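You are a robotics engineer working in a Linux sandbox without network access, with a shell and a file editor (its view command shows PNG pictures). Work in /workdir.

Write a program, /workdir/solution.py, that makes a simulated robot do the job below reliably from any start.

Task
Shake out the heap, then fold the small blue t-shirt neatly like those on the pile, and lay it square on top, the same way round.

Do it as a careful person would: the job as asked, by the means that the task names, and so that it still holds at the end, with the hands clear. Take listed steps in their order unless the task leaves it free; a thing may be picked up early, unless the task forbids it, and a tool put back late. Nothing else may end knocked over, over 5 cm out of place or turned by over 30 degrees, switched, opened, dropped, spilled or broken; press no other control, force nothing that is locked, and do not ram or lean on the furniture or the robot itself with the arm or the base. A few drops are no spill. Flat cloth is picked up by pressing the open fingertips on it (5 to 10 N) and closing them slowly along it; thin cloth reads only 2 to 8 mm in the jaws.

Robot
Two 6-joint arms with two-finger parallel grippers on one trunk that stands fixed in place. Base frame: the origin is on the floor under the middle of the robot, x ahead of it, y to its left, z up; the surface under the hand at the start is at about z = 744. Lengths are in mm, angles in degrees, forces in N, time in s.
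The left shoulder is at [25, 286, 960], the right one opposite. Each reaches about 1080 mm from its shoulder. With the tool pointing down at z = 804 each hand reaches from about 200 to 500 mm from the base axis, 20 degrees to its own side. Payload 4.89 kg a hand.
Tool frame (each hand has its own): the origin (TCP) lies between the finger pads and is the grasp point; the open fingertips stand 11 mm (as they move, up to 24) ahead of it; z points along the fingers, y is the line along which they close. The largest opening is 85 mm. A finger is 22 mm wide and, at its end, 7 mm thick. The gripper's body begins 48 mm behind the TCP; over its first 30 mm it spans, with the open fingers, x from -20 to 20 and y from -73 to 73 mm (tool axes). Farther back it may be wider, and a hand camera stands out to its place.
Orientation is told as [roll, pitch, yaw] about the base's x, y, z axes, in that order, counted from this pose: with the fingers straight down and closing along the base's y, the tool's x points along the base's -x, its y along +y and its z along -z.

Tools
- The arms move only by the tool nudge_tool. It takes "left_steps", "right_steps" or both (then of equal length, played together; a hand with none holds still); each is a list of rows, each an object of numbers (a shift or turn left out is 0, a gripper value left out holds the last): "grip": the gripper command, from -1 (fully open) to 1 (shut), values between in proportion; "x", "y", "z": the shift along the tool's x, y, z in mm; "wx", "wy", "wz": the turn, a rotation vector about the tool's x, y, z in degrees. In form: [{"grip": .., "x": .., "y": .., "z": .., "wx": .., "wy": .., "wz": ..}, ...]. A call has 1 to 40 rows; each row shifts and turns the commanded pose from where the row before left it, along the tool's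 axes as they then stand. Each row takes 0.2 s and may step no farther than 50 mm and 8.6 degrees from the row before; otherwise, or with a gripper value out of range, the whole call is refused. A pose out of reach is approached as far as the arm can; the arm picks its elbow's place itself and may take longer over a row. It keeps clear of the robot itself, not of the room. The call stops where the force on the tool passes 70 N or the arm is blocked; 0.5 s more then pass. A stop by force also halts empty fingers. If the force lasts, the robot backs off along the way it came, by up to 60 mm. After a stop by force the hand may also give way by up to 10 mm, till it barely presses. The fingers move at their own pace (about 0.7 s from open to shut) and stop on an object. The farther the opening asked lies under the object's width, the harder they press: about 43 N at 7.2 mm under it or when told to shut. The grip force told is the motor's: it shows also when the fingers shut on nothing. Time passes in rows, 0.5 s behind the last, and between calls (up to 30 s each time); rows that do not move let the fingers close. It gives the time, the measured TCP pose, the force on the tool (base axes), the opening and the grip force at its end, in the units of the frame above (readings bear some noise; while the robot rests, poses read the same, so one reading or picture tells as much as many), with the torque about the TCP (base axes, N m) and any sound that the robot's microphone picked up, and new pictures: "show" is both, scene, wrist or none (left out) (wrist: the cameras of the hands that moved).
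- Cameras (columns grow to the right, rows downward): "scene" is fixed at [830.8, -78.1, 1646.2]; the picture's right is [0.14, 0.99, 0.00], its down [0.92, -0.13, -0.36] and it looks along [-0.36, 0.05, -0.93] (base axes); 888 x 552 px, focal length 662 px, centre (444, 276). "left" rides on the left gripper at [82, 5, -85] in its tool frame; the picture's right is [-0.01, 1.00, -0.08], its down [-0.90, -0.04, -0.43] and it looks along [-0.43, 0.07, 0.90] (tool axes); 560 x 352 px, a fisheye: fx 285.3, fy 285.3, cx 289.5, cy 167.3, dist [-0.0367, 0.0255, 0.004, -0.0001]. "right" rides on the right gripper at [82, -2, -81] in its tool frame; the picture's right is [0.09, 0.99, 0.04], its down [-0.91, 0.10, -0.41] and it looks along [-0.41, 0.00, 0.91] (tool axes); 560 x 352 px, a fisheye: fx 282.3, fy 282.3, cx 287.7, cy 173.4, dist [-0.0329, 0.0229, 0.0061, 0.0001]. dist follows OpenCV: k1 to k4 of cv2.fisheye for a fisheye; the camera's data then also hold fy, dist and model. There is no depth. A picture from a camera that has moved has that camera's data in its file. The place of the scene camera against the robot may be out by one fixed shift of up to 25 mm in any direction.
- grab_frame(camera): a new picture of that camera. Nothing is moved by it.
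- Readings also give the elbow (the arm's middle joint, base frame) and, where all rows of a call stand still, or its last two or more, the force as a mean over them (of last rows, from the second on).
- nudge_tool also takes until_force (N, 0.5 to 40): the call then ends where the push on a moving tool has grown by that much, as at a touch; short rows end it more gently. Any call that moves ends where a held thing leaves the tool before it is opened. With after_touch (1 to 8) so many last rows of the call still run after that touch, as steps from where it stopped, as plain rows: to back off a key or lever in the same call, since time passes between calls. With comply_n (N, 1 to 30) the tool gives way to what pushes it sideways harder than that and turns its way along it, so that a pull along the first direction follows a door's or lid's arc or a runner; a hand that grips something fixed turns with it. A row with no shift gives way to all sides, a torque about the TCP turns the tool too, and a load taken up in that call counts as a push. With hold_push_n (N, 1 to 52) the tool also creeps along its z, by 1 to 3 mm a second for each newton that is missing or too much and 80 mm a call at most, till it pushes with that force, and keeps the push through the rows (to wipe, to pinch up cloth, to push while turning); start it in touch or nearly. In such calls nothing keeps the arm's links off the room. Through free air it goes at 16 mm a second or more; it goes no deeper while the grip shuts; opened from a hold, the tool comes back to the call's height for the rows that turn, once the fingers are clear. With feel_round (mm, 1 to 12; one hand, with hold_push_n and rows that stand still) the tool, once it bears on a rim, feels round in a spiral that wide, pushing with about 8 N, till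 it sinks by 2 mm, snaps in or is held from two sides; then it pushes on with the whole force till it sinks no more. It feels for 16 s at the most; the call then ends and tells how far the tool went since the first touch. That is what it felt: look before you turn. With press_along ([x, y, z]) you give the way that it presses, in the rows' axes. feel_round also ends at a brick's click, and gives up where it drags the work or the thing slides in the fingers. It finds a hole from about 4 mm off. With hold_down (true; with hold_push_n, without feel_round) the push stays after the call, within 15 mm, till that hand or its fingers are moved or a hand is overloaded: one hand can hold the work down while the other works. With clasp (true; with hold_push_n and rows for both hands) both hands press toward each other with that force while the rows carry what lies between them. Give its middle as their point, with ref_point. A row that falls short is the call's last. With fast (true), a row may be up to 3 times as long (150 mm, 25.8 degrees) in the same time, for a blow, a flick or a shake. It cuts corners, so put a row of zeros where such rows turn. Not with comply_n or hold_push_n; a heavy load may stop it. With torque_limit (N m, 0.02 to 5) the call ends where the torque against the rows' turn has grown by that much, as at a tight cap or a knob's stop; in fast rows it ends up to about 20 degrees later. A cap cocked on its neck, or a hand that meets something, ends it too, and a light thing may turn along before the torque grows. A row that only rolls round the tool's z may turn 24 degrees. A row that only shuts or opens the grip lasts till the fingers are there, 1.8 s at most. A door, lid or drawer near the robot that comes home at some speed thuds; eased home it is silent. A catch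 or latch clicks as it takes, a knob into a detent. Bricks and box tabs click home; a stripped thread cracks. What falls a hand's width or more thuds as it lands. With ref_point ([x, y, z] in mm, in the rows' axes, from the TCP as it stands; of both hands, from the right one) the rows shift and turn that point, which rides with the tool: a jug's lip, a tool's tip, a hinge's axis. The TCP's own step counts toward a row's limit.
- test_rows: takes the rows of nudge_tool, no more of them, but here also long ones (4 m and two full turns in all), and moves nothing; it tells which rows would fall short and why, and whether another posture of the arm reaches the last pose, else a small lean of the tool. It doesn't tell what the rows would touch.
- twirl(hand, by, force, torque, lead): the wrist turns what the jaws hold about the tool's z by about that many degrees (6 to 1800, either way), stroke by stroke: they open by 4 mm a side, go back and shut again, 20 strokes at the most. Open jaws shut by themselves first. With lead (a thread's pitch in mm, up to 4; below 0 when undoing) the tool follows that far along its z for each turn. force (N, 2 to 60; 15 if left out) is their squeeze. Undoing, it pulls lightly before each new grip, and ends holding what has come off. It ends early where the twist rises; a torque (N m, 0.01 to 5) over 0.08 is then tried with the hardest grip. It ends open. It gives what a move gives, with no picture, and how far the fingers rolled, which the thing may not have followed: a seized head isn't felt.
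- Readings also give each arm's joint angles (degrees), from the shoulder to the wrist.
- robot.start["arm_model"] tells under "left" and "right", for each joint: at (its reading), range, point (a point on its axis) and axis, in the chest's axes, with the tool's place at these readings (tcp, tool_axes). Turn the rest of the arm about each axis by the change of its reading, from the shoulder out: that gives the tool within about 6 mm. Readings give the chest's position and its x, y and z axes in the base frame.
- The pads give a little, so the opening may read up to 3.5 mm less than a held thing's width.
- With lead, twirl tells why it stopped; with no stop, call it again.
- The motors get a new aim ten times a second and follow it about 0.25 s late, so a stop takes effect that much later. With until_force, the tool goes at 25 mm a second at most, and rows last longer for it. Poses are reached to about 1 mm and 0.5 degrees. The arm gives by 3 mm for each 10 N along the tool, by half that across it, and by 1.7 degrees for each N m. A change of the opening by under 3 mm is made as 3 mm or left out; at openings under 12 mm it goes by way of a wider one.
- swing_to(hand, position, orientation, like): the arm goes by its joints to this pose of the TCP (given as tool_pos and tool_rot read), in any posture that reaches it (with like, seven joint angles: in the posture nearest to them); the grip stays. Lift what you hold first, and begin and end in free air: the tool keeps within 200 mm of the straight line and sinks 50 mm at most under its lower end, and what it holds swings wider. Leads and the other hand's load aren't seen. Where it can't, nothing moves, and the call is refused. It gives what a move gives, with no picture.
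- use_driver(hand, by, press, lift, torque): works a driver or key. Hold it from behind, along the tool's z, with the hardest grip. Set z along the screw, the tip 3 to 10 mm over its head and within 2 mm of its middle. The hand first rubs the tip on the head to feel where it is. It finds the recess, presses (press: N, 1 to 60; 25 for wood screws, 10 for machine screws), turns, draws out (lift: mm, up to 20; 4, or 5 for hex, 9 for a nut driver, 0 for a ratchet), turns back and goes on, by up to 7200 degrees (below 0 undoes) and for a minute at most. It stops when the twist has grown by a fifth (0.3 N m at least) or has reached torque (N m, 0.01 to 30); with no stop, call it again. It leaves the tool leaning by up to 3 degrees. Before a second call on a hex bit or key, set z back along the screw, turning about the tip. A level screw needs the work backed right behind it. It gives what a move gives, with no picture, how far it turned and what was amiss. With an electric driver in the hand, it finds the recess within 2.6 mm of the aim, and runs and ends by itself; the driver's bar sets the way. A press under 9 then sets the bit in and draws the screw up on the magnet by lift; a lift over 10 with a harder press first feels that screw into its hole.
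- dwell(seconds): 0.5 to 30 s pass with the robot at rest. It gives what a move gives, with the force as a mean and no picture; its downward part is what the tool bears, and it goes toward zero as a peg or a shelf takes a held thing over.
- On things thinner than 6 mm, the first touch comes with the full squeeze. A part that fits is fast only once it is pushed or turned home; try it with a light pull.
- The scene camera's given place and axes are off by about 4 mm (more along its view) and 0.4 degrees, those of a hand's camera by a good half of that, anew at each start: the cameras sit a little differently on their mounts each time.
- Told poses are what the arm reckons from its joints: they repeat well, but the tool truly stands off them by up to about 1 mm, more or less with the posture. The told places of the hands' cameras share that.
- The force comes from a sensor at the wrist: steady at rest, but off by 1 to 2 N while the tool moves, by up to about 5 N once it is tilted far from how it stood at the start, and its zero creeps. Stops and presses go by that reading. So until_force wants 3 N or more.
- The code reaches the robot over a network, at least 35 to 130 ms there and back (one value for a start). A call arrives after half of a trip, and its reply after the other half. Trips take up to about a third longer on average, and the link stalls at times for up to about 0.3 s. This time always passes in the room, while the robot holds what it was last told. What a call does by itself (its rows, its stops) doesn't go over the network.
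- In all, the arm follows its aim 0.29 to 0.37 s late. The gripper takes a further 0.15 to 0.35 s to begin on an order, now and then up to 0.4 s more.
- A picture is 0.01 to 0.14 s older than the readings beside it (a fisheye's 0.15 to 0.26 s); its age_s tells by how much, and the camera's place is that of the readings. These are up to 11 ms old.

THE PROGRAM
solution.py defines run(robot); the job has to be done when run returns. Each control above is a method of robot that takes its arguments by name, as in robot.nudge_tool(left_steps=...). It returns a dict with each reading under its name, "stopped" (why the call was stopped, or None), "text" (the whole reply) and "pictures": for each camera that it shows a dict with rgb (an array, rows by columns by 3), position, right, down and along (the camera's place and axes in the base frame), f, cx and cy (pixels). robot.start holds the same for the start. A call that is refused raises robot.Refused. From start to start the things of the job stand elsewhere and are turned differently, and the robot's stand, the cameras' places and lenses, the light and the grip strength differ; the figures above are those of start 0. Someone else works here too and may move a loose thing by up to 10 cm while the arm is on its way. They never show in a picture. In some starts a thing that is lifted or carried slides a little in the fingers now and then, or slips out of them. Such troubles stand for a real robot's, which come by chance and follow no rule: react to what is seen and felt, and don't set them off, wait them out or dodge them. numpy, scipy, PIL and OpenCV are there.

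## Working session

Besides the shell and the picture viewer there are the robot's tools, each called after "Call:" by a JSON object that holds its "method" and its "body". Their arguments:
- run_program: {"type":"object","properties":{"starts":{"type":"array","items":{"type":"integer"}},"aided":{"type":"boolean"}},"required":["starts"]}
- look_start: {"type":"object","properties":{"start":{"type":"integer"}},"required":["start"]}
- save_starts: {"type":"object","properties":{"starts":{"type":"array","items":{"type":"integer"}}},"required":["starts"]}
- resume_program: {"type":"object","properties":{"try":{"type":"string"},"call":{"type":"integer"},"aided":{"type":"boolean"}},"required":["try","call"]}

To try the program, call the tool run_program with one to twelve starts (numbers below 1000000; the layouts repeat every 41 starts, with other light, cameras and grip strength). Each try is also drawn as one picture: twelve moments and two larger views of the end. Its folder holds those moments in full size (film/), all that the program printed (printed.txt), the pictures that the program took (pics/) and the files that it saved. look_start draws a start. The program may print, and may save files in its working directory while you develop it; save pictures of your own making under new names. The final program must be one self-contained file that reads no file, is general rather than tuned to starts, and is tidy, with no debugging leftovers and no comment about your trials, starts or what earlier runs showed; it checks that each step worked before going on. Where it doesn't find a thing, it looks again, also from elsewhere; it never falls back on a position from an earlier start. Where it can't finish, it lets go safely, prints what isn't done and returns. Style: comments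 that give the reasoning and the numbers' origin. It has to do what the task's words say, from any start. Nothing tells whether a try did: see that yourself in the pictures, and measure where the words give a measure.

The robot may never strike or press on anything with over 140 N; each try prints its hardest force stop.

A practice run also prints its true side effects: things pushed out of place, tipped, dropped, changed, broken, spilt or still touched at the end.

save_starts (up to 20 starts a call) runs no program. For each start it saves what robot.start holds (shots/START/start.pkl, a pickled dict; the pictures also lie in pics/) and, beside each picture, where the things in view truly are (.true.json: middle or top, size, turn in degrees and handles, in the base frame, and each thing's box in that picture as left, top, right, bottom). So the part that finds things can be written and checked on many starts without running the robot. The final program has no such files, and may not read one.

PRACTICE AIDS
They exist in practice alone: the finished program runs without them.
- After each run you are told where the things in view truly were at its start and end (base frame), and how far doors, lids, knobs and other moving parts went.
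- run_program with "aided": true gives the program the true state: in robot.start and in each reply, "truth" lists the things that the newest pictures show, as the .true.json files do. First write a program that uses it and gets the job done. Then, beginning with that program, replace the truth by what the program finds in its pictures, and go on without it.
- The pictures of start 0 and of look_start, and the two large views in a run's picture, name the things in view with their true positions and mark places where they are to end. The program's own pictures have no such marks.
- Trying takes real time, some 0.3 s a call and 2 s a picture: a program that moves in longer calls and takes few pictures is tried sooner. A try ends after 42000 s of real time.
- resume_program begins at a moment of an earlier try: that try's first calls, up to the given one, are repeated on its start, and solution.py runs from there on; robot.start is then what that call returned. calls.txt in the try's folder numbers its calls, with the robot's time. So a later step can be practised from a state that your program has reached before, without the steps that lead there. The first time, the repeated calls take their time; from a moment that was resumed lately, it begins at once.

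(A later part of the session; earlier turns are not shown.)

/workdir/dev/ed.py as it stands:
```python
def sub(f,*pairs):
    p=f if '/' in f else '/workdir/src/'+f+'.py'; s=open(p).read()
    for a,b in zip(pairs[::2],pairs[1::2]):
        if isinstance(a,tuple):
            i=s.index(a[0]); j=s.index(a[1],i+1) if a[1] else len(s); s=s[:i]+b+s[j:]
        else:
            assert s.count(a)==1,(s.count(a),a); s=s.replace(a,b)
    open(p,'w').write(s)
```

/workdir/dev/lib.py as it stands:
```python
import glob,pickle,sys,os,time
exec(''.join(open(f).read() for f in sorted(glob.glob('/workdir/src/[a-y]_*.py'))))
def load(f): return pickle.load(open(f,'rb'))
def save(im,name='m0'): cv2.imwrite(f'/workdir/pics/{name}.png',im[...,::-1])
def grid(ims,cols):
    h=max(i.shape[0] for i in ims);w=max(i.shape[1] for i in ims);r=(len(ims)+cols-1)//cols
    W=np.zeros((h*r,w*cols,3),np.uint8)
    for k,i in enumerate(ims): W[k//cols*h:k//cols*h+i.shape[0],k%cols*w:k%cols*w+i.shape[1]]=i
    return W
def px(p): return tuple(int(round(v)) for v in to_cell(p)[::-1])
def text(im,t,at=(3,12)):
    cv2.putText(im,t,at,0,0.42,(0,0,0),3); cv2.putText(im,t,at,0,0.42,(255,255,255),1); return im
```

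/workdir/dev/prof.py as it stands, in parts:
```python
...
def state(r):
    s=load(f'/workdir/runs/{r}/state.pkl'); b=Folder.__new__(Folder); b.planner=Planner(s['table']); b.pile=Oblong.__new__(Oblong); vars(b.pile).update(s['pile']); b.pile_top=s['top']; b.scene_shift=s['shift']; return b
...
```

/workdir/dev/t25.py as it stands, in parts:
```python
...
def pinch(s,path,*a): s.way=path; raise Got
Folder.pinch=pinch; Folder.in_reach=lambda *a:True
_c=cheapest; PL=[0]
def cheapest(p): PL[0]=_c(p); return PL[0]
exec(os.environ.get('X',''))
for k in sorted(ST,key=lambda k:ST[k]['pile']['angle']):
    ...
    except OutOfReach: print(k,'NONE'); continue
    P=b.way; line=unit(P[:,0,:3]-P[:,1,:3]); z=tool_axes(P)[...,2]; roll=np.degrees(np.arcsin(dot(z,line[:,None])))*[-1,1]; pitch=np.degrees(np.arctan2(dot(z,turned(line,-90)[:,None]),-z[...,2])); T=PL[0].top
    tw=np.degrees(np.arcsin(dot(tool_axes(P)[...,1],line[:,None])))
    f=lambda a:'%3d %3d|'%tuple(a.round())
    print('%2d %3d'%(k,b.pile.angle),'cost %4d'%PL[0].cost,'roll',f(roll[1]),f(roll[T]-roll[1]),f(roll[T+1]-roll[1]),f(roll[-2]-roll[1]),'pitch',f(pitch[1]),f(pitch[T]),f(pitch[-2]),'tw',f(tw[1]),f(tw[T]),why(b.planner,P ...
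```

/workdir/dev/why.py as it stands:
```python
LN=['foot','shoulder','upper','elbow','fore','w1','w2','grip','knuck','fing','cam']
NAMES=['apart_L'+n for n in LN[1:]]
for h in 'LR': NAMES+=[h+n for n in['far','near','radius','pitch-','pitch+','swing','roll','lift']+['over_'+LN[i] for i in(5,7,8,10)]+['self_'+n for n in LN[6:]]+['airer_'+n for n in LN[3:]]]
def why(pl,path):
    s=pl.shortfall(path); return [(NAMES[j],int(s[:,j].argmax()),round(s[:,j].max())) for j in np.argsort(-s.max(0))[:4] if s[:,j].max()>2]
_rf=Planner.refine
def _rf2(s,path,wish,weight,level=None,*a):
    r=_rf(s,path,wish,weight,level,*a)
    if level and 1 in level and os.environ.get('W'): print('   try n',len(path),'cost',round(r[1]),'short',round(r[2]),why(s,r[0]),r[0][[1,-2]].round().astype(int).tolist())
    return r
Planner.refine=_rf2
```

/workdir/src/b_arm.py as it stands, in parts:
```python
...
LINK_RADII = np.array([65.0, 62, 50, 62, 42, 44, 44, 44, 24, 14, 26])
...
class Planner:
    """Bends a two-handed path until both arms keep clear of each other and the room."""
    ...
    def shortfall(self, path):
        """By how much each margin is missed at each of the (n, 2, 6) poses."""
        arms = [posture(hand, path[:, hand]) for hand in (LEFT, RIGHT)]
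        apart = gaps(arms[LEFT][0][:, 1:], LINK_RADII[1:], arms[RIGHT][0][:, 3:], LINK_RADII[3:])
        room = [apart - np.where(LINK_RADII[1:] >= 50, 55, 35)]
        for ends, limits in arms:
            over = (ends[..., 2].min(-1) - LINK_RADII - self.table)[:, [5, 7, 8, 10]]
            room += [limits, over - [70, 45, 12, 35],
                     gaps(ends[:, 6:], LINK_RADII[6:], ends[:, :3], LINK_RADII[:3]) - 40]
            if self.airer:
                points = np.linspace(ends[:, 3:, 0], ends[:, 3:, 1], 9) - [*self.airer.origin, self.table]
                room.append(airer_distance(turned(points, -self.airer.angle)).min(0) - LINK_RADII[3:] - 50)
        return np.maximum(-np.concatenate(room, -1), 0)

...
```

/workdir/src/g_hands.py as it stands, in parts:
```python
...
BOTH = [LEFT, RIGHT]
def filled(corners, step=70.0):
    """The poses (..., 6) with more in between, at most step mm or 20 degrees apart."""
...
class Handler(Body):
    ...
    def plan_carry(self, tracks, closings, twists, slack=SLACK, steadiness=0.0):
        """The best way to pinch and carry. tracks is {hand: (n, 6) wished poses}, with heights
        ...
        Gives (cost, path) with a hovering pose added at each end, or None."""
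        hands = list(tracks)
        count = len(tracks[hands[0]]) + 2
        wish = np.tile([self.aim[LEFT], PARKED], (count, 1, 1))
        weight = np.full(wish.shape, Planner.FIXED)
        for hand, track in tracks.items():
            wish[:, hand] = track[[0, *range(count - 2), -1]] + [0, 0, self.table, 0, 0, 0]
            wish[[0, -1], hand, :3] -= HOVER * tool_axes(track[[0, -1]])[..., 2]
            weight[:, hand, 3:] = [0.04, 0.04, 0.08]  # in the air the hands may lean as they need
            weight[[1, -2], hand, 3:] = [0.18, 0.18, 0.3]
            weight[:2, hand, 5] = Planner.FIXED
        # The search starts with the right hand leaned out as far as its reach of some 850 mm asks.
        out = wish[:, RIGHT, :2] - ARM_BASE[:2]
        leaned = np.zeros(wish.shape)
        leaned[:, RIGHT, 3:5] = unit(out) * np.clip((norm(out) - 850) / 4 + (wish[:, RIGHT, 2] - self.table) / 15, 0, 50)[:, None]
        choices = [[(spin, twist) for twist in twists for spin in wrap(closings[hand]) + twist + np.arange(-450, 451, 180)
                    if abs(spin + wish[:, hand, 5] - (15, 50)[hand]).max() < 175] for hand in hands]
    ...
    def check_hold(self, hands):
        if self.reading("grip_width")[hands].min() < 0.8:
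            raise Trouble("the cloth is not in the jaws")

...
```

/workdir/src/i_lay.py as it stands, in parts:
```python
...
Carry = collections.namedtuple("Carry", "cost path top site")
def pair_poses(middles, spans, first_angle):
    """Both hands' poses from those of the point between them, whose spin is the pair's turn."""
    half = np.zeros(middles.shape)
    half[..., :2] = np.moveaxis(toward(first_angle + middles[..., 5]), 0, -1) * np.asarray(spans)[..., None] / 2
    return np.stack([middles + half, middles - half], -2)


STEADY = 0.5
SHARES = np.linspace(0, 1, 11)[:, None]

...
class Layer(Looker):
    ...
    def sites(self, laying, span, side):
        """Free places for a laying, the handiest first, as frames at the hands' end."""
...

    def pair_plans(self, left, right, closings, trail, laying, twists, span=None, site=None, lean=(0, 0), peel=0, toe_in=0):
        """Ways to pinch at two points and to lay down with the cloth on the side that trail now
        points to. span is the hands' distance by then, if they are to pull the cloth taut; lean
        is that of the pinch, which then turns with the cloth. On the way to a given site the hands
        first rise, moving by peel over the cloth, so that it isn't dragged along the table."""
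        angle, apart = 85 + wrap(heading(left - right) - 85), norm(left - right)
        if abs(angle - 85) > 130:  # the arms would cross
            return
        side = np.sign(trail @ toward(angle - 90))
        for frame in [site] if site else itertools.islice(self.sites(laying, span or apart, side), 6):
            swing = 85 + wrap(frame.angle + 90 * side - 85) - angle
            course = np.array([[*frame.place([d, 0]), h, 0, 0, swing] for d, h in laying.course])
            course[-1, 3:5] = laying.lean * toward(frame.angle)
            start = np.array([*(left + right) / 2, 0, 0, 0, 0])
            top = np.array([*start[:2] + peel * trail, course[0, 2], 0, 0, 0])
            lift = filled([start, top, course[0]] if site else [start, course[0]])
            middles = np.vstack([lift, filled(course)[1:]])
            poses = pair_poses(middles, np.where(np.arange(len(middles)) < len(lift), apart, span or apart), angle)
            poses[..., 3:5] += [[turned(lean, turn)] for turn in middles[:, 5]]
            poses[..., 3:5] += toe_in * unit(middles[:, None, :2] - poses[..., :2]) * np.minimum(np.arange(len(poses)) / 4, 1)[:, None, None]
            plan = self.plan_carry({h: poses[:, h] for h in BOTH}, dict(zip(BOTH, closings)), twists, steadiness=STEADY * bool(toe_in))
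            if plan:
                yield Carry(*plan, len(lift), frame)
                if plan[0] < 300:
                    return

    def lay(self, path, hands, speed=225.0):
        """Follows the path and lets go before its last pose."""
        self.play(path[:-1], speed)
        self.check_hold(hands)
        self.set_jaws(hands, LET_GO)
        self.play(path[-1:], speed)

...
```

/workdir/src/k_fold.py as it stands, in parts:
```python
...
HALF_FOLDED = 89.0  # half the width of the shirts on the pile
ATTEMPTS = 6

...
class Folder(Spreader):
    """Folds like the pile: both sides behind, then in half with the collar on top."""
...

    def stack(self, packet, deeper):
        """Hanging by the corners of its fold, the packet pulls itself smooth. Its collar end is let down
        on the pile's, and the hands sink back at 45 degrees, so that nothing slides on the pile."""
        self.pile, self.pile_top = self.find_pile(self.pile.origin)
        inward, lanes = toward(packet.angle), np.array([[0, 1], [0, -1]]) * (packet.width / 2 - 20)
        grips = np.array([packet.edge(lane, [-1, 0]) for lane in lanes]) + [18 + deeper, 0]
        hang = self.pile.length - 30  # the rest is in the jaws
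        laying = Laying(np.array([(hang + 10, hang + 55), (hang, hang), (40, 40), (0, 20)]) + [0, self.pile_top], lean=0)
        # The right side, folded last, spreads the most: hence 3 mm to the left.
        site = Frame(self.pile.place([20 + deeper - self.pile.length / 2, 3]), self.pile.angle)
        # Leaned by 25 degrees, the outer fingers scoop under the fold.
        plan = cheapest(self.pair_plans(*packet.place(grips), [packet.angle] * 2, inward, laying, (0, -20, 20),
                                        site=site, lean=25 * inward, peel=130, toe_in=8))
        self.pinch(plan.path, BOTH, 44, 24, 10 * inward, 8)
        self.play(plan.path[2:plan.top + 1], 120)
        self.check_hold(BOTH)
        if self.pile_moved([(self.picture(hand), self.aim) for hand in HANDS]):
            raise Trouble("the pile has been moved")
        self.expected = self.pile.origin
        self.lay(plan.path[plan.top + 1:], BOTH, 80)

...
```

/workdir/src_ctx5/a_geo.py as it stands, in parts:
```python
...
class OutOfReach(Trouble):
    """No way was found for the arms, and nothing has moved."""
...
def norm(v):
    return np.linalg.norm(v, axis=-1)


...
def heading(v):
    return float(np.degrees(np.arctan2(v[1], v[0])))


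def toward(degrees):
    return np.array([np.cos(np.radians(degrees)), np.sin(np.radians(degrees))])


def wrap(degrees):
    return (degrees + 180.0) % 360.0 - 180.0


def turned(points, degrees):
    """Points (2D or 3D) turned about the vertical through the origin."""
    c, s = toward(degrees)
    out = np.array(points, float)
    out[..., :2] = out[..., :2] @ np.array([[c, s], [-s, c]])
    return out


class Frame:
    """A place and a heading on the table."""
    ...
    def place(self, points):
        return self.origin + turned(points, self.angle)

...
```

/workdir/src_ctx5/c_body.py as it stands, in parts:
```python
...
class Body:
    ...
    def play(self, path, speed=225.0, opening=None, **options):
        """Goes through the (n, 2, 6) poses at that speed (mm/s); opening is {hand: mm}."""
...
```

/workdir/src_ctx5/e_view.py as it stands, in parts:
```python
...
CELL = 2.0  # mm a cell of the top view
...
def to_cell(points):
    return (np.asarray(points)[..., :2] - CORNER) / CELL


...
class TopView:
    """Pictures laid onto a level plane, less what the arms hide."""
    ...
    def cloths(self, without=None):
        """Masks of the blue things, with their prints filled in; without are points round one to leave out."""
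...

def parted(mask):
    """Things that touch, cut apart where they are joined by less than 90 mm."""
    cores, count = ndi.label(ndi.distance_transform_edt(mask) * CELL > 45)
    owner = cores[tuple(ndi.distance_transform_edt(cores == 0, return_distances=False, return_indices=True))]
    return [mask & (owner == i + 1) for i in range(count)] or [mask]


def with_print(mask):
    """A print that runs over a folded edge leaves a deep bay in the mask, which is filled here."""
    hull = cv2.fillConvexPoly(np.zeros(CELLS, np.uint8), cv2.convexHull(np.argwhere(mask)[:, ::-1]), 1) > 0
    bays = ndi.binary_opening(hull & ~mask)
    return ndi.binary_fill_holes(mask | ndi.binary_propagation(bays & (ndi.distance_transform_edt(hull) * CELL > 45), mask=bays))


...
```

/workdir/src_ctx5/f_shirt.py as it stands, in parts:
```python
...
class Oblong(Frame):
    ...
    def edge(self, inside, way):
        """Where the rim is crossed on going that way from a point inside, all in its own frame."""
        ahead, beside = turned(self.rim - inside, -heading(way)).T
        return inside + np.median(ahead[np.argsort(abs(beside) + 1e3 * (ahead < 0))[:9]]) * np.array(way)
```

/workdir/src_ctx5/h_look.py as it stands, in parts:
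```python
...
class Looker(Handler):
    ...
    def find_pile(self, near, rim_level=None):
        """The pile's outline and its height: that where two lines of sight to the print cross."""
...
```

```bash
cd /workdir/dev; export OMP_NUM_THREADS=1; W=1 python3 t25.py 15; python3 -c "
import pickle,glob
for r in sorted(glob.glob('/workdir/runs/01[34]_start*')):
    s=pickle.load(open(r+'/state.pkl','rb')); print(r[-10:],int(r.split('start')[1])%41,round(s['table']),s['airer']['origin'],round(s['airer']['angle']),s['pile']['origin'].round(),round(s['pile']['angle']))"
```

```text
   try n 17 cost 1097 short 7 [('apart_Lcam', 1, 7), ('Lover_cam', 1, 6), ('Rairer_fore', 10, 4)] [[[602, 365, 732, -3, -46, 52], [559, 240, 732, 10, -25, 52]], [[365, -37, 788, 58, -1, 123], [478, -105, 788, 28, 24, 124]]]
   try n 17 cost 832 short 8 [('apart_Lcam', 1, 8), ('Lover_cam', 1, 8), ('Rairer_w1', 10, 4), ('Rairer_cam', 15, 2)] [[[602, 365, 732, 13, -35, -108], [559, 240, 732, 19, -22, 72]], [[365, -37, 788, 38, -3, -31], [478, -105, 788, 32, 26, 136]]]
   try n 17 cost 13922 short 73 [('apart_Lgrip', 11, 73), ('apart_Lw2', 11, 56), ('apart_Lknuck', 11, 32), ('apart_Lcam', 1, 23)] [[[602, 365, 732, 22, -30, 52], [559, 240, 732, 10, -18, 72]], [[365, -37, 788, 33, 6, 117], [478, -105, 788, 17, 18, 113]]]
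   try n 17 cost 987 short 10 [('Lover_cam', 1, 7), ('apart_Lcam', 1, 3), ('apart_Lw2', 1, 3), ('Lroll', 15, 2)] [[[602, 365, 732, 7, -45, 72], [559, 240, 732, 30, -34, 92]], [[365, -37, 788, 43, -19, 126], [478, -105, 788, 18, 4, 177]]]
   try n 17 cost 853 short 5 [('Lover_cam', 1, 5), ('Rairer_fore', 10, 5), ('apart_Lcam', 10, 4), ('apart_Lw2', 0, 2)] [[[602, 365, 732, 5, -37, -128], [559, 240, 732, 6, -27, 52]], [[365, -37, 788, 49, 5, -51], [478, -105, 788, 29, 19, 123]]]
15 NONE
13_start10 10 743 [ 640. -190.] 5 [537.  -0.] -58
13_start11 11 746 [ 604. -226.] -6 [385. -32.] -2
13_start12 12 742 [ 630. -230.] -3 [386. -28.] -7
13_start13 13 745 [ 590. -250.] -1 [391. -31.] 43
13_start14 14 730 [ 620. -176.] 3 [468.   1.] -11
13_start15 15 732 [ 610. -190.] 2 [468.  -1.] 59
13_start16 16 735 [ 624. -144.] 2 [413.  16.] 10
13_start17 17 743 [ 624. -200.] -4 [441.  -7.] 40
13_start18 18 732 [ 614. -234.] 1 [402. -12.] -9
13_start19 19 734 [ 646. -170.] 9 [497.  35.] -22
013_start8 8 737 [ 656. -120.] 13 [417.  68.] -2
013_start9 9 745 [ 664. -134.] 0 [490.  45.] -26
4_start101 19 735 [ 650. -170.] 0 [497.  36.] -23
14_start82 0 744 [ 590. -246.] 7 [417. -47.] -54
14_start83 1 744 [ 616. -196.] 7 [373.   1.] 2
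14_start84 2 733 [ 594. -276.] -10 [412. -56.] -13
14_start85 3 746 [ 644. -230.] -6 [381. -43.] -3
14_start86 4 744 [ 624. -164.] 1 [429.  21.] 34
14_start87 5 744 [ 680. -170.] 7 [442.  -3.] -1
14_start88 6 740 [ 650. -140.] -3 [408.  42.] 34
14_start89 7 743 [ 710. -134.] 10 [452.  37.] -7
14_start94 12 742 [ 610. -220.] -2 [384. -26.] -7
14_start97 15 732 [ 620. -194.] -1 [470.   3.] 59
14_start99 17 743 [ 622. -206.] -3 [442.  -6.] 40
```

View /workdir/runs/014_start86/film.png

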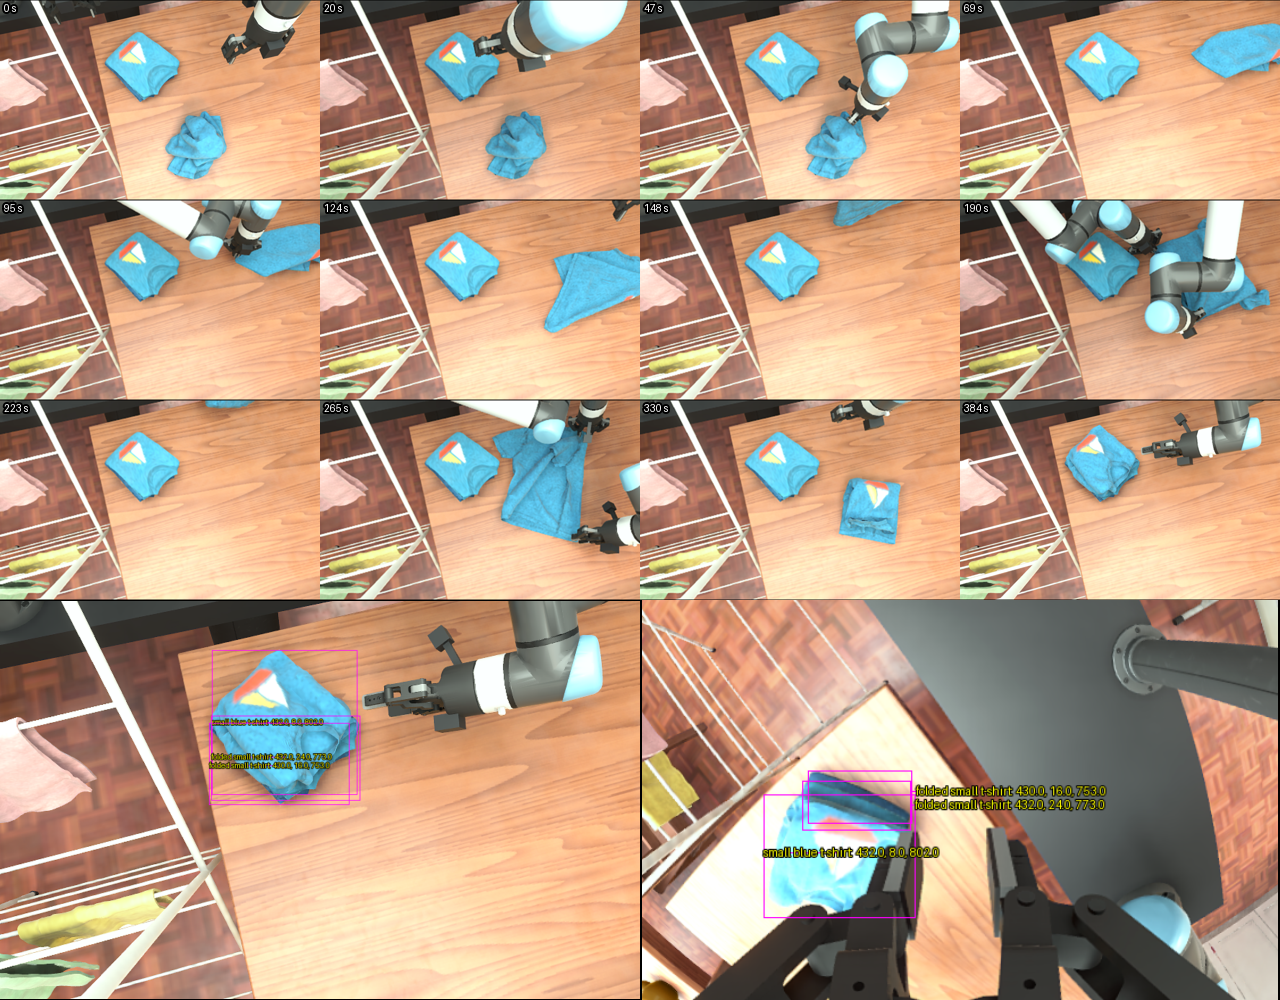

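```bash
cd /workdir/dev; export OMP_NUM_THREADS=1; X='
_w=Planner.worst
def w2(s,p):
    r=_w(s,p); print("  worst",len(p),round(r),why(s,np.linspace(p[:-1],p[1:],6).swapaxes(0,1).reshape(-1,2,6))); return r
Planner.worst=w2' python3 t25.py 15; cat > t24.py <<'E'
from prof import *
ims=[]
for r,n in(('014_start86',12),('014_start86',16),('014_start87',12),('014_start85',11)):
    b=state(r); d=load(f'/workdir/runs/{r}/d{n:03d}_look.pkl'); v=TopView(d['shots'],b.table+18); e=d['shots'][0][0]['position'][:2]; im=v.rgb.copy()
    m=min(v.cloths(),key=lambda m:norm(v.points[m].mean(0)-e)); i,j=to_cell(v.points[m].mean(0)).astype(int); w=with_print(m)
    for x in(im,np.dstack([m,w,w]).astype(np.uint8)*255): ims.append(cv2.resize(x[i-80:i+80,j-80:j+80],(320,320),interpolation=0))
save(grid(ims[::2]+ims[1::2],4))
E
python3 t24.py
```

```text
  worst 17 25 [('Rairer_w1', 68, 25), ('Rairer_cam', 80, 22), ('Rairer_fore', 69, 13), ('apart_Lcam', 5, 7)]
  worst 17 31 [('Rairer_cam', 86, 31), ('Rairer_w1', 56, 11), ('apart_Lcam', 5, 8), ('Lover_cam', 5, 8)]
  worst 17 24 [('Rairer_w1', 68, 24), ('Rairer_fore', 69, 11), ('Lover_cam', 5, 7), ('apart_Lcam', 5, 3)]
  worst 17 22 [('Rairer_w1', 68, 22), ('Rairer_cam', 80, 13), ('Rairer_fore', 69, 10), ('apart_Lcam', 57, 10)]
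15 NONE
```

View /workdir/pics/m0.png

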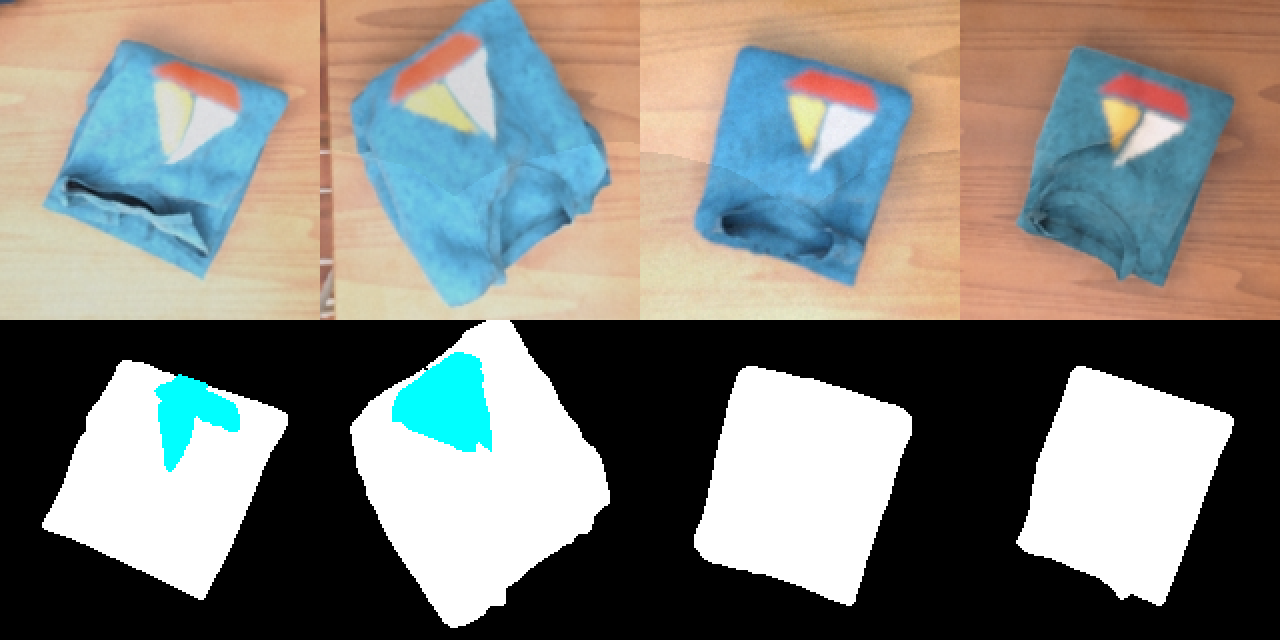

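```bash
cd /workdir/dev; export OMP_NUM_THREADS=1; cat > /tmp/p.py <<'E'
from ed import sub
sub('e_view','''    cores, count = ndi.label(ndi.distance_transform_edt(mask) * CELL > 45)
''','''    cores, count = ndi.label(ndi.binary_propagation(depth(mask) > 55, mask=depth(mask) > 45))
''','''def parted(mask):''','''def depth(mask):
    return ndi.distance_transform_edt(mask) * CELL


def parted(mask):''','(ndi.distance_transform_edt(hull) * CELL > 45)','(depth(hull) > 45)')
sub('i_lay','STEADY = 0.5\n','',('    def pair_plans','    def lay('),'''    def pair_plans(self, left, right, closings, trail, laying, twists, span=None):
        """Ways to pinch at two points and to lay down with the cloth on the side that trail now
        points to. span is the hands' distance by then, if they are to pull the cloth taut."""
        angle, apart = 85 + wrap(heading(left - right) - 85), norm(left - right)
        if abs(angle - 85) > 130:  # the arms would cross
            return
        side = np.sign(trail @ toward(angle - 90))
        for site in itertools.islice(self.sites(laying, span or apart, side), 6):
            swing = 85 + wrap(site.angle + 90 * side - 85) - angle
            course = np.array([[*site.place([d, 0]), h, 0, 0, swing] for d, h in laying.course])
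            course[-1, 3:5] = laying.lean * toward(site.angle)
            lift = filled([[*(left + right) / 2, 0, 0, 0, 0], course[0]])
            middles = np.vstack([lift, filled(course)[1:]])
            poses = pair_poses(middles, np.where(np.arange(len(middles)) < len(lift), apart, span or apart), angle)
            plan = self.plan_carry({h: poses[:, h] for h in BOTH}, dict(zip(BOTH, closings)), twists)
            if plan:
                yield Carry(*plan, len(lift), site)
                if plan[0] < 300:
                    return

''')
sub('g_hands','[0.04, 0.04, 0.08]','[0.04, 0.04, 0.08 + 0.3 * steadiness]')
sub('b_arm','- LINK_RADII[3:] - 50)','- LINK_RADII[3:] - 42)')
sub('k_fold',('    def stack(','        self.check_hold(BOTH)'),'''    def plan_stacking(self, packet, grips, inset):
        """The hands peel the packet off the table, let its collar end down on the pile's and sink back
        at 45 degrees, so that nothing slides. Gives the path and the number of its pose over the pile."""
        (left, right), hang = grips, self.pile.length - 30  # the rest is in the jaws
        start, swing = grips.mean(0), wrap(self.pile.angle + 90 - heading(left - right))
        course = [[*self.pile.place([ahead + inset - self.pile.length / 2, 2]), self.pile_top + over, 0, 0, swing]
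                  for ahead, over in ((hang + 10, hang + 55), (hang, hang), (40, 40), (0, 20))]
        lift = filled([[*start, 0, 0, 0, 0], [*start + 130 * toward(packet.angle), course[0][2], 0, 0, 0], course[0]])
        middles = np.vstack([lift, filled(course, 30)[1:]])
        poses = pair_poses(middles, norm(left - right), heading(left - right))
        # The sides hang as the fingers point: rolled outward, a hand would fan its side's flap out.
        toe_in = TOE * np.minimum(np.arange(len(poses)) / 4, 1)
        poses[..., 3:5] = [turned([[SCOOP, -toe], [SCOOP, toe]], packet.angle + turn)
                           for toe, turn in zip(toe_in, middles[:, 5])]
        for steadiness in (0.5, 0.15, 0):
            plan = self.plan_carry({h: poses[:, h] for h in BOTH}, dict.fromkeys(BOTH, packet.angle),
                                   (0, -20, 20), steadiness=steadiness)
            if plan:
                return plan[1], len(lift)
        raise OutOfReach("the pile is out of the two hands' reach")

    def stack(self, packet, deeper):
        """Hanging by the corners of its fold, the packet pulls itself smooth."""
        self.pile, self.pile_top = self.find_pile(self.pile.origin)
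        lanes = np.array([[0, 1], [0, -1]]) * (packet.width / 2 - 20)
        grips = np.array([packet.edge(lane, [-1, 0]) for lane in lanes]) + [18 + deeper, 0]
        path, top = self.plan_stacking(packet, packet.place(grips), 20 + deeper)
        self.pinch(path, BOTH, 44, 24, 10 * toward(packet.angle), 8)
        self.play(path[2:top + 1], 120)
''','self.lay(plan.path[plan.top + 1:], BOTH, 80)','self.lay(path[top + 1:], BOTH, 80)',
'ATTEMPTS = 6','SCOOP = 25.0  # leaned this far, the outer finger gets under a fold\nTOE = 8.0\nATTEMPTS = 6')
sub('/workdir/dev/t25.py',('_c=cheapest','exec(os.env'),'''PL=collections.namedtuple('a','')
_p=Folder.plan_stacking; _q=Folder.plan_carry
def ps(*a): r=_p(*a); PL.top=r[1]; return r
def pc(*a,**k):
    r=_q(*a,**k); PL.cost=r and r[0]
    if not r: print('  none at',k)
    return r
Folder.plan_stacking=ps; Folder.plan_carry=pc
''','PL[0].top','PL.top','PL[0].cost','PL.cost')
E
PYTHONPATH=. python3 /tmp/p.py; python3 t25.py;  W=1 python3 t25.py 15
```

```text
10 -57 cost   43 roll   7  14|   8   7|   8   7|   7   7| pitch  25  26|  28  40|  26  27| tw   3   2|   4   6| [] 1s
 0 -54 cost   31 roll  11  10|   7   8|   8   8|   7   7| pitch  26  25|  29  29|  26  26| tw   4   1|   6   3| [] 1s
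 9 -26 cost   49 roll  13   8|   8   6|   8   6|   7   7| pitch  26  25|  27  47|  26  27| tw   4   1|   5   4| [] 1s
19 -23 cost   51 roll  12   9|   8   6|   8   7|   7   7| pitch  26  25|  27  48|  26  27| tw   3   1|   5   9| [] 1s
 2 -12 cost   65 roll  15   5|   8   6|   8   7|   6   5| pitch  26  25|  26  49|  24  19| tw   4   1|   5  10| [] 2s
14 -10 cost  108 roll  11   8|   8   5|   8   6|   7   7| pitch  26  28|  25  58|  23  29| tw   3  21|   4  32| [] 1s
18  -8 cost   49 roll  10  10|   8   7|   8   7|   6   5| pitch  25  25|  25  39|  17  21| tw   3   2|   4   6| [] 1s
 7  -7 cost   36 roll   7  13|   8   7|   8   7|   7   7| pitch  25  25|  25  35|  19  26| tw   3   1|   5   5| [] 1s
12  -6 cost   64 roll  12   8|   8   7|   8   7|   6   5| pitch  26  25|  25  41|  17  14| tw   4   1|   5   6| [] 2s
 3  -3 cost   67 roll  11   9|   7   7|   7   8|   7   4| pitch  26  25|  26  33|  25   5| tw   3   1|   5   4| [] 2s
 8  -2 cost   62 roll   8  13|   8   6|   8   6|   6   7| pitch  25  26|  21  45|   6  28| tw   3   2|   4   7| [] 1s
11  -1 cost   81 roll  16   4|   8   6|   8   7|   5   5| pitch  26  25|  25  51|  16  16| tw   4   0|   6   9| [] 2s
 5  -1 cost   39 roll  10  11|   8   6|   8   7|   7   7| pitch  26  25|  25  44|  24  24| tw   4   1|   5   8| [] 1s
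 1   1 cost   73 roll  13   7|   8   6|   8   7|   4   6| pitch  26  25|  24  37|   9  17| tw   3   2|   4   6| [] 2s
16   9 cost  121 roll  11   8|   8   4|   8   5|   6   7| pitch  26  28|  23  62|  18  23| tw   3  21|   4  31| [] 2s
 4  33 cost  192 roll  24  -5|   8   5|   8   7|   6   8| pitch  27  25|  18  57|  26  27| tw   6  -2|   5  -1| [('apart_Lcam', 1, 2)] 1s
 6  33 cost  132 roll  22  -3|   8   5|   8   6|   6   8| pitch  27  25|  20  45|  29  26| tw   6  -2|   6  -4| [] 1s
17  40 cost  206 roll  23  -8|   8   5|   8   7|   6   8| pitch  27  29|  17  60|  26  28| tw   6 -23|   5 -23| [] 1s
  none at {'steadiness': 0.5}
13  43 cost  116 roll  15   5|   5  -9|   5  -4|   1   7| pitch  26  25|  22  52|  26  21| tw   4   0|   5  -3| [] 3s
  none at {'steadiness': 0.5}
15  58 cost  469 roll  25  -8|  15 -27|  15 -28|   5 -10| pitch  27  26|  -3  30|  20  35| tw   6  -3|  -2 -13| [('apart_Lcam', 1, 4), ('Lover_cam', 1, 4)] 3s
   try n 23 cost 1185 short 12 [('Lover_cam', 1, 12), ('apart_Lcam', 1, 9), ('Rairer_fore', 10, 4)] [[[602, 365, 732, 14, -36, -108], [559, 240, 732, 8, -26, 52]], [[366, -37, 788, 45, 7, -30], [479, -106, 788, 27, 19, 127]]]
   try n 23 cost 1400 short 10 [('Lover_cam', 1, 10), ('apart_Lw2', 1, 5), ('apart_Lcam', 1, 5), ('Rairer_fore', 10, 5)] [[[602, 365, 732, 16, -36, -108], [559, 240, 732, 20, -24, 92]], [[366, -37, 788, 41, 1, -30], [479, -106, 788, 12, 4, 174]]]
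   try n 23 cost 1187 short 8 [('Lover_cam', 1, 8), ('apart_Lw2', 1, 6), ('Rairer_fore', 10, 4)] [[[602, 365, 732, 5, -39, -128], [559, 240, 732, 14, -26, 72]], [[366, -37, 788, 49, 2, -50], [479, -106, 788, 32, 20, 142]]]
   try n 23 cost 899 short 5 [('Lover_cam', 1, 5), ('Rairer_fore', 10, 4), ('apart_Lcam', 1, 4)] [[[602, 365, 732, 6, -37, -128], [559, 240, 732, 6, -27, 52]], [[366, -37, 788, 47, 3, -50], [479, -106, 788, 28, 18, 127]]]
   try n 23 cost 1501 short 15 [('Lover_cam', 1, 15), ('apart_Lcam', 1, 12), ('Rairer_w1', 14, 5), ('Rairer_fore', 10, 4)] [[[602, 365, 732, 14, -38, -108], [559, 240, 732, 13, -27, 72]], [[366, -37, 788, 43, 0, -30], [479, -106, 788, 33, 19, 143]]]
  none at {'steadiness': 0.5}
   try n 23 cost 464 short 4 [('apart_Lcam', 1, 4), ('Lover_cam', 1, 4)] [[[602, 365, 732, 15, -33, -108], [559, 240, 732, 22, -16, 72]], [[366, -37, 788, 35, 0, -29], [479, -106, 788, 34, 19, 147]]]
   try n 23 cost 694 short 7 [('apart_Lcam', 13, 7), ('Lover_cam', 1, 4), ('apart_Lgrip', 13, 3)] [[[602, 365, 732, 16, -33, -108], [559, 240, 732, 16, -16, 52]], [[366, -37, 788, 39, 13, -30], [479, -106, 788, 20, 21, 119]]]
15  58 cost  469 roll  25  -8|  15 -27|  15 -28|   5 -10| pitch  27  26|  -3  30|  20  35| tw   6  -3|  -2 -13| [('apart_Lcam', 1, 4), ('Lover_cam', 1, 4)] 3s
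```

```bash
cd /workdir/dev; export OMP_NUM_THREADS=1; X='
_w=Planner.worst
def w2(s,p):
    r=_w(s,p); print("  worst",len(p),round(r),why(s,np.linspace(p[:-1],p[1:],6).swapaxes(0,1).reshape(-1,2,6))[:2]); 
    if len(p)==23 and r>13 and not hasattr(s,"x"): s.x=1; print(p[8:,1].round().astype(int).tolist())
    return r
Planner.worst=w2' python3 t25.py 13 15
```

```text
  worst 24 15 [('Rairer_w1', 56, 15), ('Rairer_fore', 57, 3)]
  worst 24 15 [('Rairer_w1', 56, 15), ('Rairer_fore', 57, 3)]
  worst 24 14 [('Rairer_w1', 56, 14), ('Rairer_fore', 57, 3)]
  worst 24 14 [('Rairer_w1', 56, 14), ('Rairer_fore', 57, 3)]
  worst 24 15 [('Rairer_w1', 56, 15), ('Rairer_fore', 57, 4)]
  none at {'steadiness': 0.5}
  worst 24 7 [('Rairer_w1', 62, 7)]
  worst 18 1 []
  worst 24 7 [('Rairer_w1', 57, 7)]
  worst 18 1 []
13  43 cost  116 roll  15   5|   5  -9|   5  -4|   1   7| pitch  26  25|  22  52|  26  21| tw   4   0|   5  -3| [] 3s
  worst 23 31 [('Rairer_w1', 74, 31), ('apart_Lcam', 56, 27)]
[[637, 118, 1012, 47, 2, 131], [612, 88, 1012, 46, 1, 150], [582, 63, 1012, 23, -26, 170], [579, 59, 984, 22, -26, 168], [577, 55, 957, 38, 0, 168], [566, 37, 935, 41, 31, 169], [555, 19, 914, 33, 33, 170], [544, 1, 893, 29, 28, 170], [533, -18, 872, 25, 22, 170], [522, -36, 851, 21, 18, 170], [511, -54, 830, 18, 15, 170], [500, -72, 808, 16, 11, 170], [489, -89, 798, 14, 8, 171], [479, -106, 788, 12, 4, 174], [472, -136, 851, 12, -4, 182]]
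  worst 23 26 [('Rairer_w1', 74, 26), ('Rairer_cam', 122, 16)]
  worst 23 23 [('Rairer_w1', 74, 23), ('apart_Lcam', 56, 11)]
  none at {'steadiness': 0.5}
  worst 23 9 [('Rairer_cam', 122, 9), ('Rairer_w1', 74, 5)]
  worst 18 0 []
  worst 23 13 [('Rairer_cam', 111, 13), ('Rairer_w1', 74, 11)]
  worst 18 1 []
15  58 cost  469 roll  25  -8|  15 -27|  15 -28|   5 -10| pitch  27  26|  -3  30|  20  35| tw   6  -3|  -2 -13| [('apart_Lcam', 1, 4), ('Lover_cam', 1, 4)] 3s
```

```bash
cd /workdir/dev; export OMP_NUM_THREADS=1; cat > t26.py <<'E'
exec(open("lib.py").read()); exec(open('why.py').read())
s=load('/workdir/runs/014_start97/state.pkl'); pl=Planner(s['table']); pl.airer=Frame(**s['airer']); f=Frame(s['pile']['origin'],s['pile']['angle'])
R=[i for i,n in enumerate(NAMES) if n[0]=='R']
for ahead,over in((198,243),(188,188),(140,140),(90,90),(40,40),(0,20)):
    print('ahead',ahead,'  pitch',*['%4d'%p for p in range(-30,91,15)])
    for roll in(10,0,-10,-20,-30):
        P=np.array([[[400,500,1100,0,0,0],[*f.place([ahead-89,-66]),s['table']+38+over,*turned([p,roll],f.angle),f.angle+90]] for p in range(-30,91,15)])
        S=pl.shortfall(P)[:,R]; print('   roll %3d      '%roll,*['%4d'%x for x in S.max(1)],[NAMES[R[j]][1:] for j in S.argmax(1)[[0,3,6,8]]])
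E
python3 t26.py
```

```text
ahead 198   pitch  -30  -15    0   15   30   45   60   75   90
   roll  10         50   87   71   96  139  114   74   75   52 ['airer_fore', 'airer_fore', 'airer_w1', 'airer_w1']
   roll   0         42   76   68   94  117   93   56   43   33 ['airer_fore', 'airer_fore', 'airer_w1', 'airer_elbow']
   roll -10         31   57   58   81   92   72   39   19   28 ['airer_fore', 'airer_fore', 'airer_w1', 'airer_elbow']
   roll -20         14   34   40   55   66   51   22    5   24 ['airer_fore', 'airer_fore', 'airer_w1', 'airer_elbow']
   roll -30          0   11   17   23   34   30    6    0   22 ['far', 'airer_fore', 'airer_w1', 'airer_elbow']
ahead 188   pitch  -30  -15    0   15   30   45   60   75   90
   roll  10         67   94   96  121  139   89   73   56   61 ['airer_fore', 'airer_fore', 'airer_grip', 'airer_elbow']
   roll   0         53   75   80   97  114   68   44   25   54 ['airer_fore', 'airer_fore', 'airer_grip', 'airer_elbow']
   roll -10         34   52   64   73   89   47   13   12   49 ['airer_fore', 'airer_fore', 'airer_w1', 'airer_elbow']
   roll -20         15   29   39   45   61   26    0   11   44 ['airer_fore', 'airer_fore', 'far', 'airer_elbow']
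   roll -30          0    6   11   14   25    5    0   10   39 ['far', 'airer_fore', 'far', 'airer_elbow']
ahead 140   pitch  -30  -15    0   15   30   45   60   75   90
   roll  10         76  101  108  136   91   77   58   45   77 ['airer_fore', 'airer_w1', 'airer_grip', 'airer_elbow']
   roll   0         64   82   90  115   67   48   26   40   73 ['airer_fore', 'airer_w1', 'airer_grip', 'airer_elbow']
   roll -10         45   58   70   90   42    5    0   38   69 ['airer_fore', 'airer_w1', 'far', 'airer_elbow']
   roll -20         23   32   39   55   18    0    0   36   64 ['airer_fore', 'airer_w1', 'far', 'airer_elbow']
   roll -30          1    7    7   17    0    0    0   34   58 ['airer_fore', 'airer_w1', 'far', 'airer_elbow']
ahead 90   pitch  -30  -15    0   15   30   45   60   75   90
   roll  10         82  106  121   97   71   57   36   69   91 ['airer_fore', 'airer_w1', 'airer_cam', 'airer_elbow']
   roll   0         69   81  100   69   43   24   35   68   89 ['airer_fore', 'airer_w1', 'airer_cam', 'airer_elbow']
   roll -10         50   57   77   42    0   13   30   67   88 ['airer_fore', 'airer_w1', 'airer_cam', 'over_w1']
   roll -20         25   30   46   14    0    5   24   66   96 ['airer_fore', 'airer_w1', 'airer_elbow', 'over_w1']
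   roll -30          1    2    8    0    0    0   26   61  108 ['airer_fore', 'far', 'airer_elbow', 'over_w1']
ahead 40   pitch  -30  -15    0   15   30   45   60   75   90
   roll  10         92  108  102   56   62   57   44   94  138 ['airer_fore', 'airer_grip', 'airer_elbow', 'over_w1']
   roll   0         76   89   72   28   41   45   52   89  136 ['airer_fore', 'airer_grip', 'airer_elbow', 'over_w1']
   roll -10         53   61   43    8   30   30   59   90  138 ['airer_fore', 'airer_cam', 'airer_elbow', 'over_w1']
   roll -20         24   33   13    0   13   13   63   88  146 ['airer_fore', 'far', 'airer_elbow', 'over_w1']
   roll -30          0    0    0    0    0   18   62   91  158 ['far', 'far', 'airer_elbow', 'over_w1']
ahead 0   pitch  -30  -15    0   15   30   45   60   75   90
   roll  10        101  121   69   79   49   32   66  114  158 ['airer_fore', 'airer_grip', 'airer_elbow', 'over_w1']
   roll   0         84   90   40   47   38   20   72  111  156 ['airer_fore', 'airer_cam', 'airer_elbow', 'over_w1']
   roll -10         55   59   14   31   24   17   77  104  158 ['airer_fore', 'airer_cam', 'airer_elbow', 'over_w1']
   roll -20         23   27    0   12    7   34   83   94  166 ['airer_fore', 'airer_cam', 'airer_elbow', 'over_w1']
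   roll -30          0    0    0    0    0   42   81  111  178 ['far', 'far', 'airer_elbow', 'over_w1']
```

```bash
cd /workdir/dev; export OMP_NUM_THREADS=1; cat > /tmp/p.py <<'E'
from ed import sub
sub('k_fold',('        poses[..., 3:5] = [turned([[SCOOP','    def stack('),'''        for steadiness in (0.5, 0.3, 0.15, 0):
            plans = []
            for flatter in (0, 0.17):  # degrees per mm of height: held flat, the right wrist stays behind the airer
                poses[..., 3:5] = [turned([[pitch, -toe], [pitch, toe]], packet.angle + turn)
                                   for pitch, toe, turn in zip(SCOOP + flatter * middles[:, 2], toe_in, middles[:, 5])]
                plans.append(self.plan_carry({h: poses[:, h] for h in BOTH}, dict.fromkeys(BOTH, packet.angle),
                                             (0, -20, 20), steadiness=steadiness))
            if any(plans):
                return min(filter(None, plans), key=lambda plan: plan[0])[1], len(lift)
        raise OutOfReach("the pile is out of the two hands' reach")

''')
sub('/workdir/dev/t25.py','PL.cost=r and r[0]','PL.cost=r[0] if r else -1; print("%4d"%PL.cost,end=" ")',"    if not r: print('  none at',k)\n","")
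E
PYTHONPATH=. python3 /tmp/p.py; python3 t25.py
```

```text
  43   34 10 -57 cost   34 roll   6  15|   4   4|   4   5|   7   6| pitch  25  26|  75  66|  35  36| tw   2   2|   8  11| [] 1s
  31   34  0 -54 cost   34 roll  11  10|   7   8|   8   8|   7   7| pitch  26  25|  29  29|  26  26| tw   4   1|   6   3| [] 1s
  49   35  9 -26 cost   35 roll   6  15|   4   3|   5   4|   7   6| pitch  25  26|  73  76|  29  36| tw   2   3|   8  12| [] 3s
  51   35 19 -23 cost   35 roll   8  13|   4   3|   4   4|   7   6| pitch  25  26|  74  76|  29  36| tw   2   2|   9  12| [] 2s
  65   57  2 -12 cost   57 roll  17   3|   2   6|   3   6|   6   5| pitch  26  25|  73  73|  24  30| tw   4   0|  14   6| [] 3s
 108   47 14 -10 cost   47 roll   7  14|   4   0|   5   2|   7   6| pitch  25  26|  73  88|  28  36| tw   2   3|   8  19| [] 3s
  49   65 18  -8 cost   65 roll  10  10|   8   7|   8   7|   6   5| pitch  25  25|  25  39|  17  21| tw   3   2|   4   6| [] 3s
  36   43  7  -7 cost   43 roll   7  13|   8   7|   8   7|   7   7| pitch  25  25|  25  35|  19  26| tw   3   1|   5   5| [] 3s
  64   81 12  -6 cost   81 roll  12   8|   8   7|   8   7|   6   5| pitch  26  25|  25  41|  17  14| tw   4   1|   5   6| [] 3s
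  67   89  3  -3 cost   89 roll  11   9|   7   7|   7   8|   7   4| pitch  26  25|  26  33|  25   5| tw   3   1|   5   4| [] 4s
  62   77  8  -2 cost   77 roll   8  13|   8   6|   8   6|   6   7| pitch  25  26|  21  45|   6  28| tw   3   2|   4   7| [] 3s
  81   82 11  -1 cost   82 roll  16   4|   8   6|   8   7|   5   5| pitch  26  25|  25  51|  16  16| tw   4   0|   6   9| [] 4s
  39   46  5  -1 cost   46 roll  10  11|   8   6|   8   7|   7   7| pitch  26  25|  25  44|  24  24| tw   4   1|   5   8| [] 3s
  73   89  1   1 cost   89 roll  13   7|   8   6|   8   7|   4   6| pitch  26  25|  24  37|   9  17| tw   3   2|   4   6| [] 4s
 121   64 16   9 cost   64 roll   9  11|   3   0|   4   2|   5   6| pitch  25  25|  72  91|  33  20| tw   3   2|  10  17| [] 4s
 192  104  4  33 cost  104 roll  10   9|   3   2|   4   2|   6   7| pitch  26  29|  72  91|  36  30| tw   3  21|  10  38| [] 3s
 132   64  6  33 cost   64 roll  13   8|   3   1|   3   2|   6   7| pitch  26  25|  70  95|  36  29| tw   4   1|  12  18| [] 3s
 206  102 17  40 cost  102 roll  13   6|   3   4|   3   4|   6   7| pitch  26  27|  70  85|  36  32| tw   4  20|  11  28| [] 3s
  -1   47 13  43 cost   47 roll  11  10|   3   3|   4   4|   6   8| pitch  26  25|  66  82|  36  23| tw   3   1|  10  10| [] 3s
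  -1  489 15  58 cost  489 roll  31 -20|   0   6|   1   9|   3  10| pitch  19  16|  63  80|  39  36| tw -12  15|   0   7| [('apart_Lcam', 1, 3), ('Rairer_w1', 10, 2)] 3s
```

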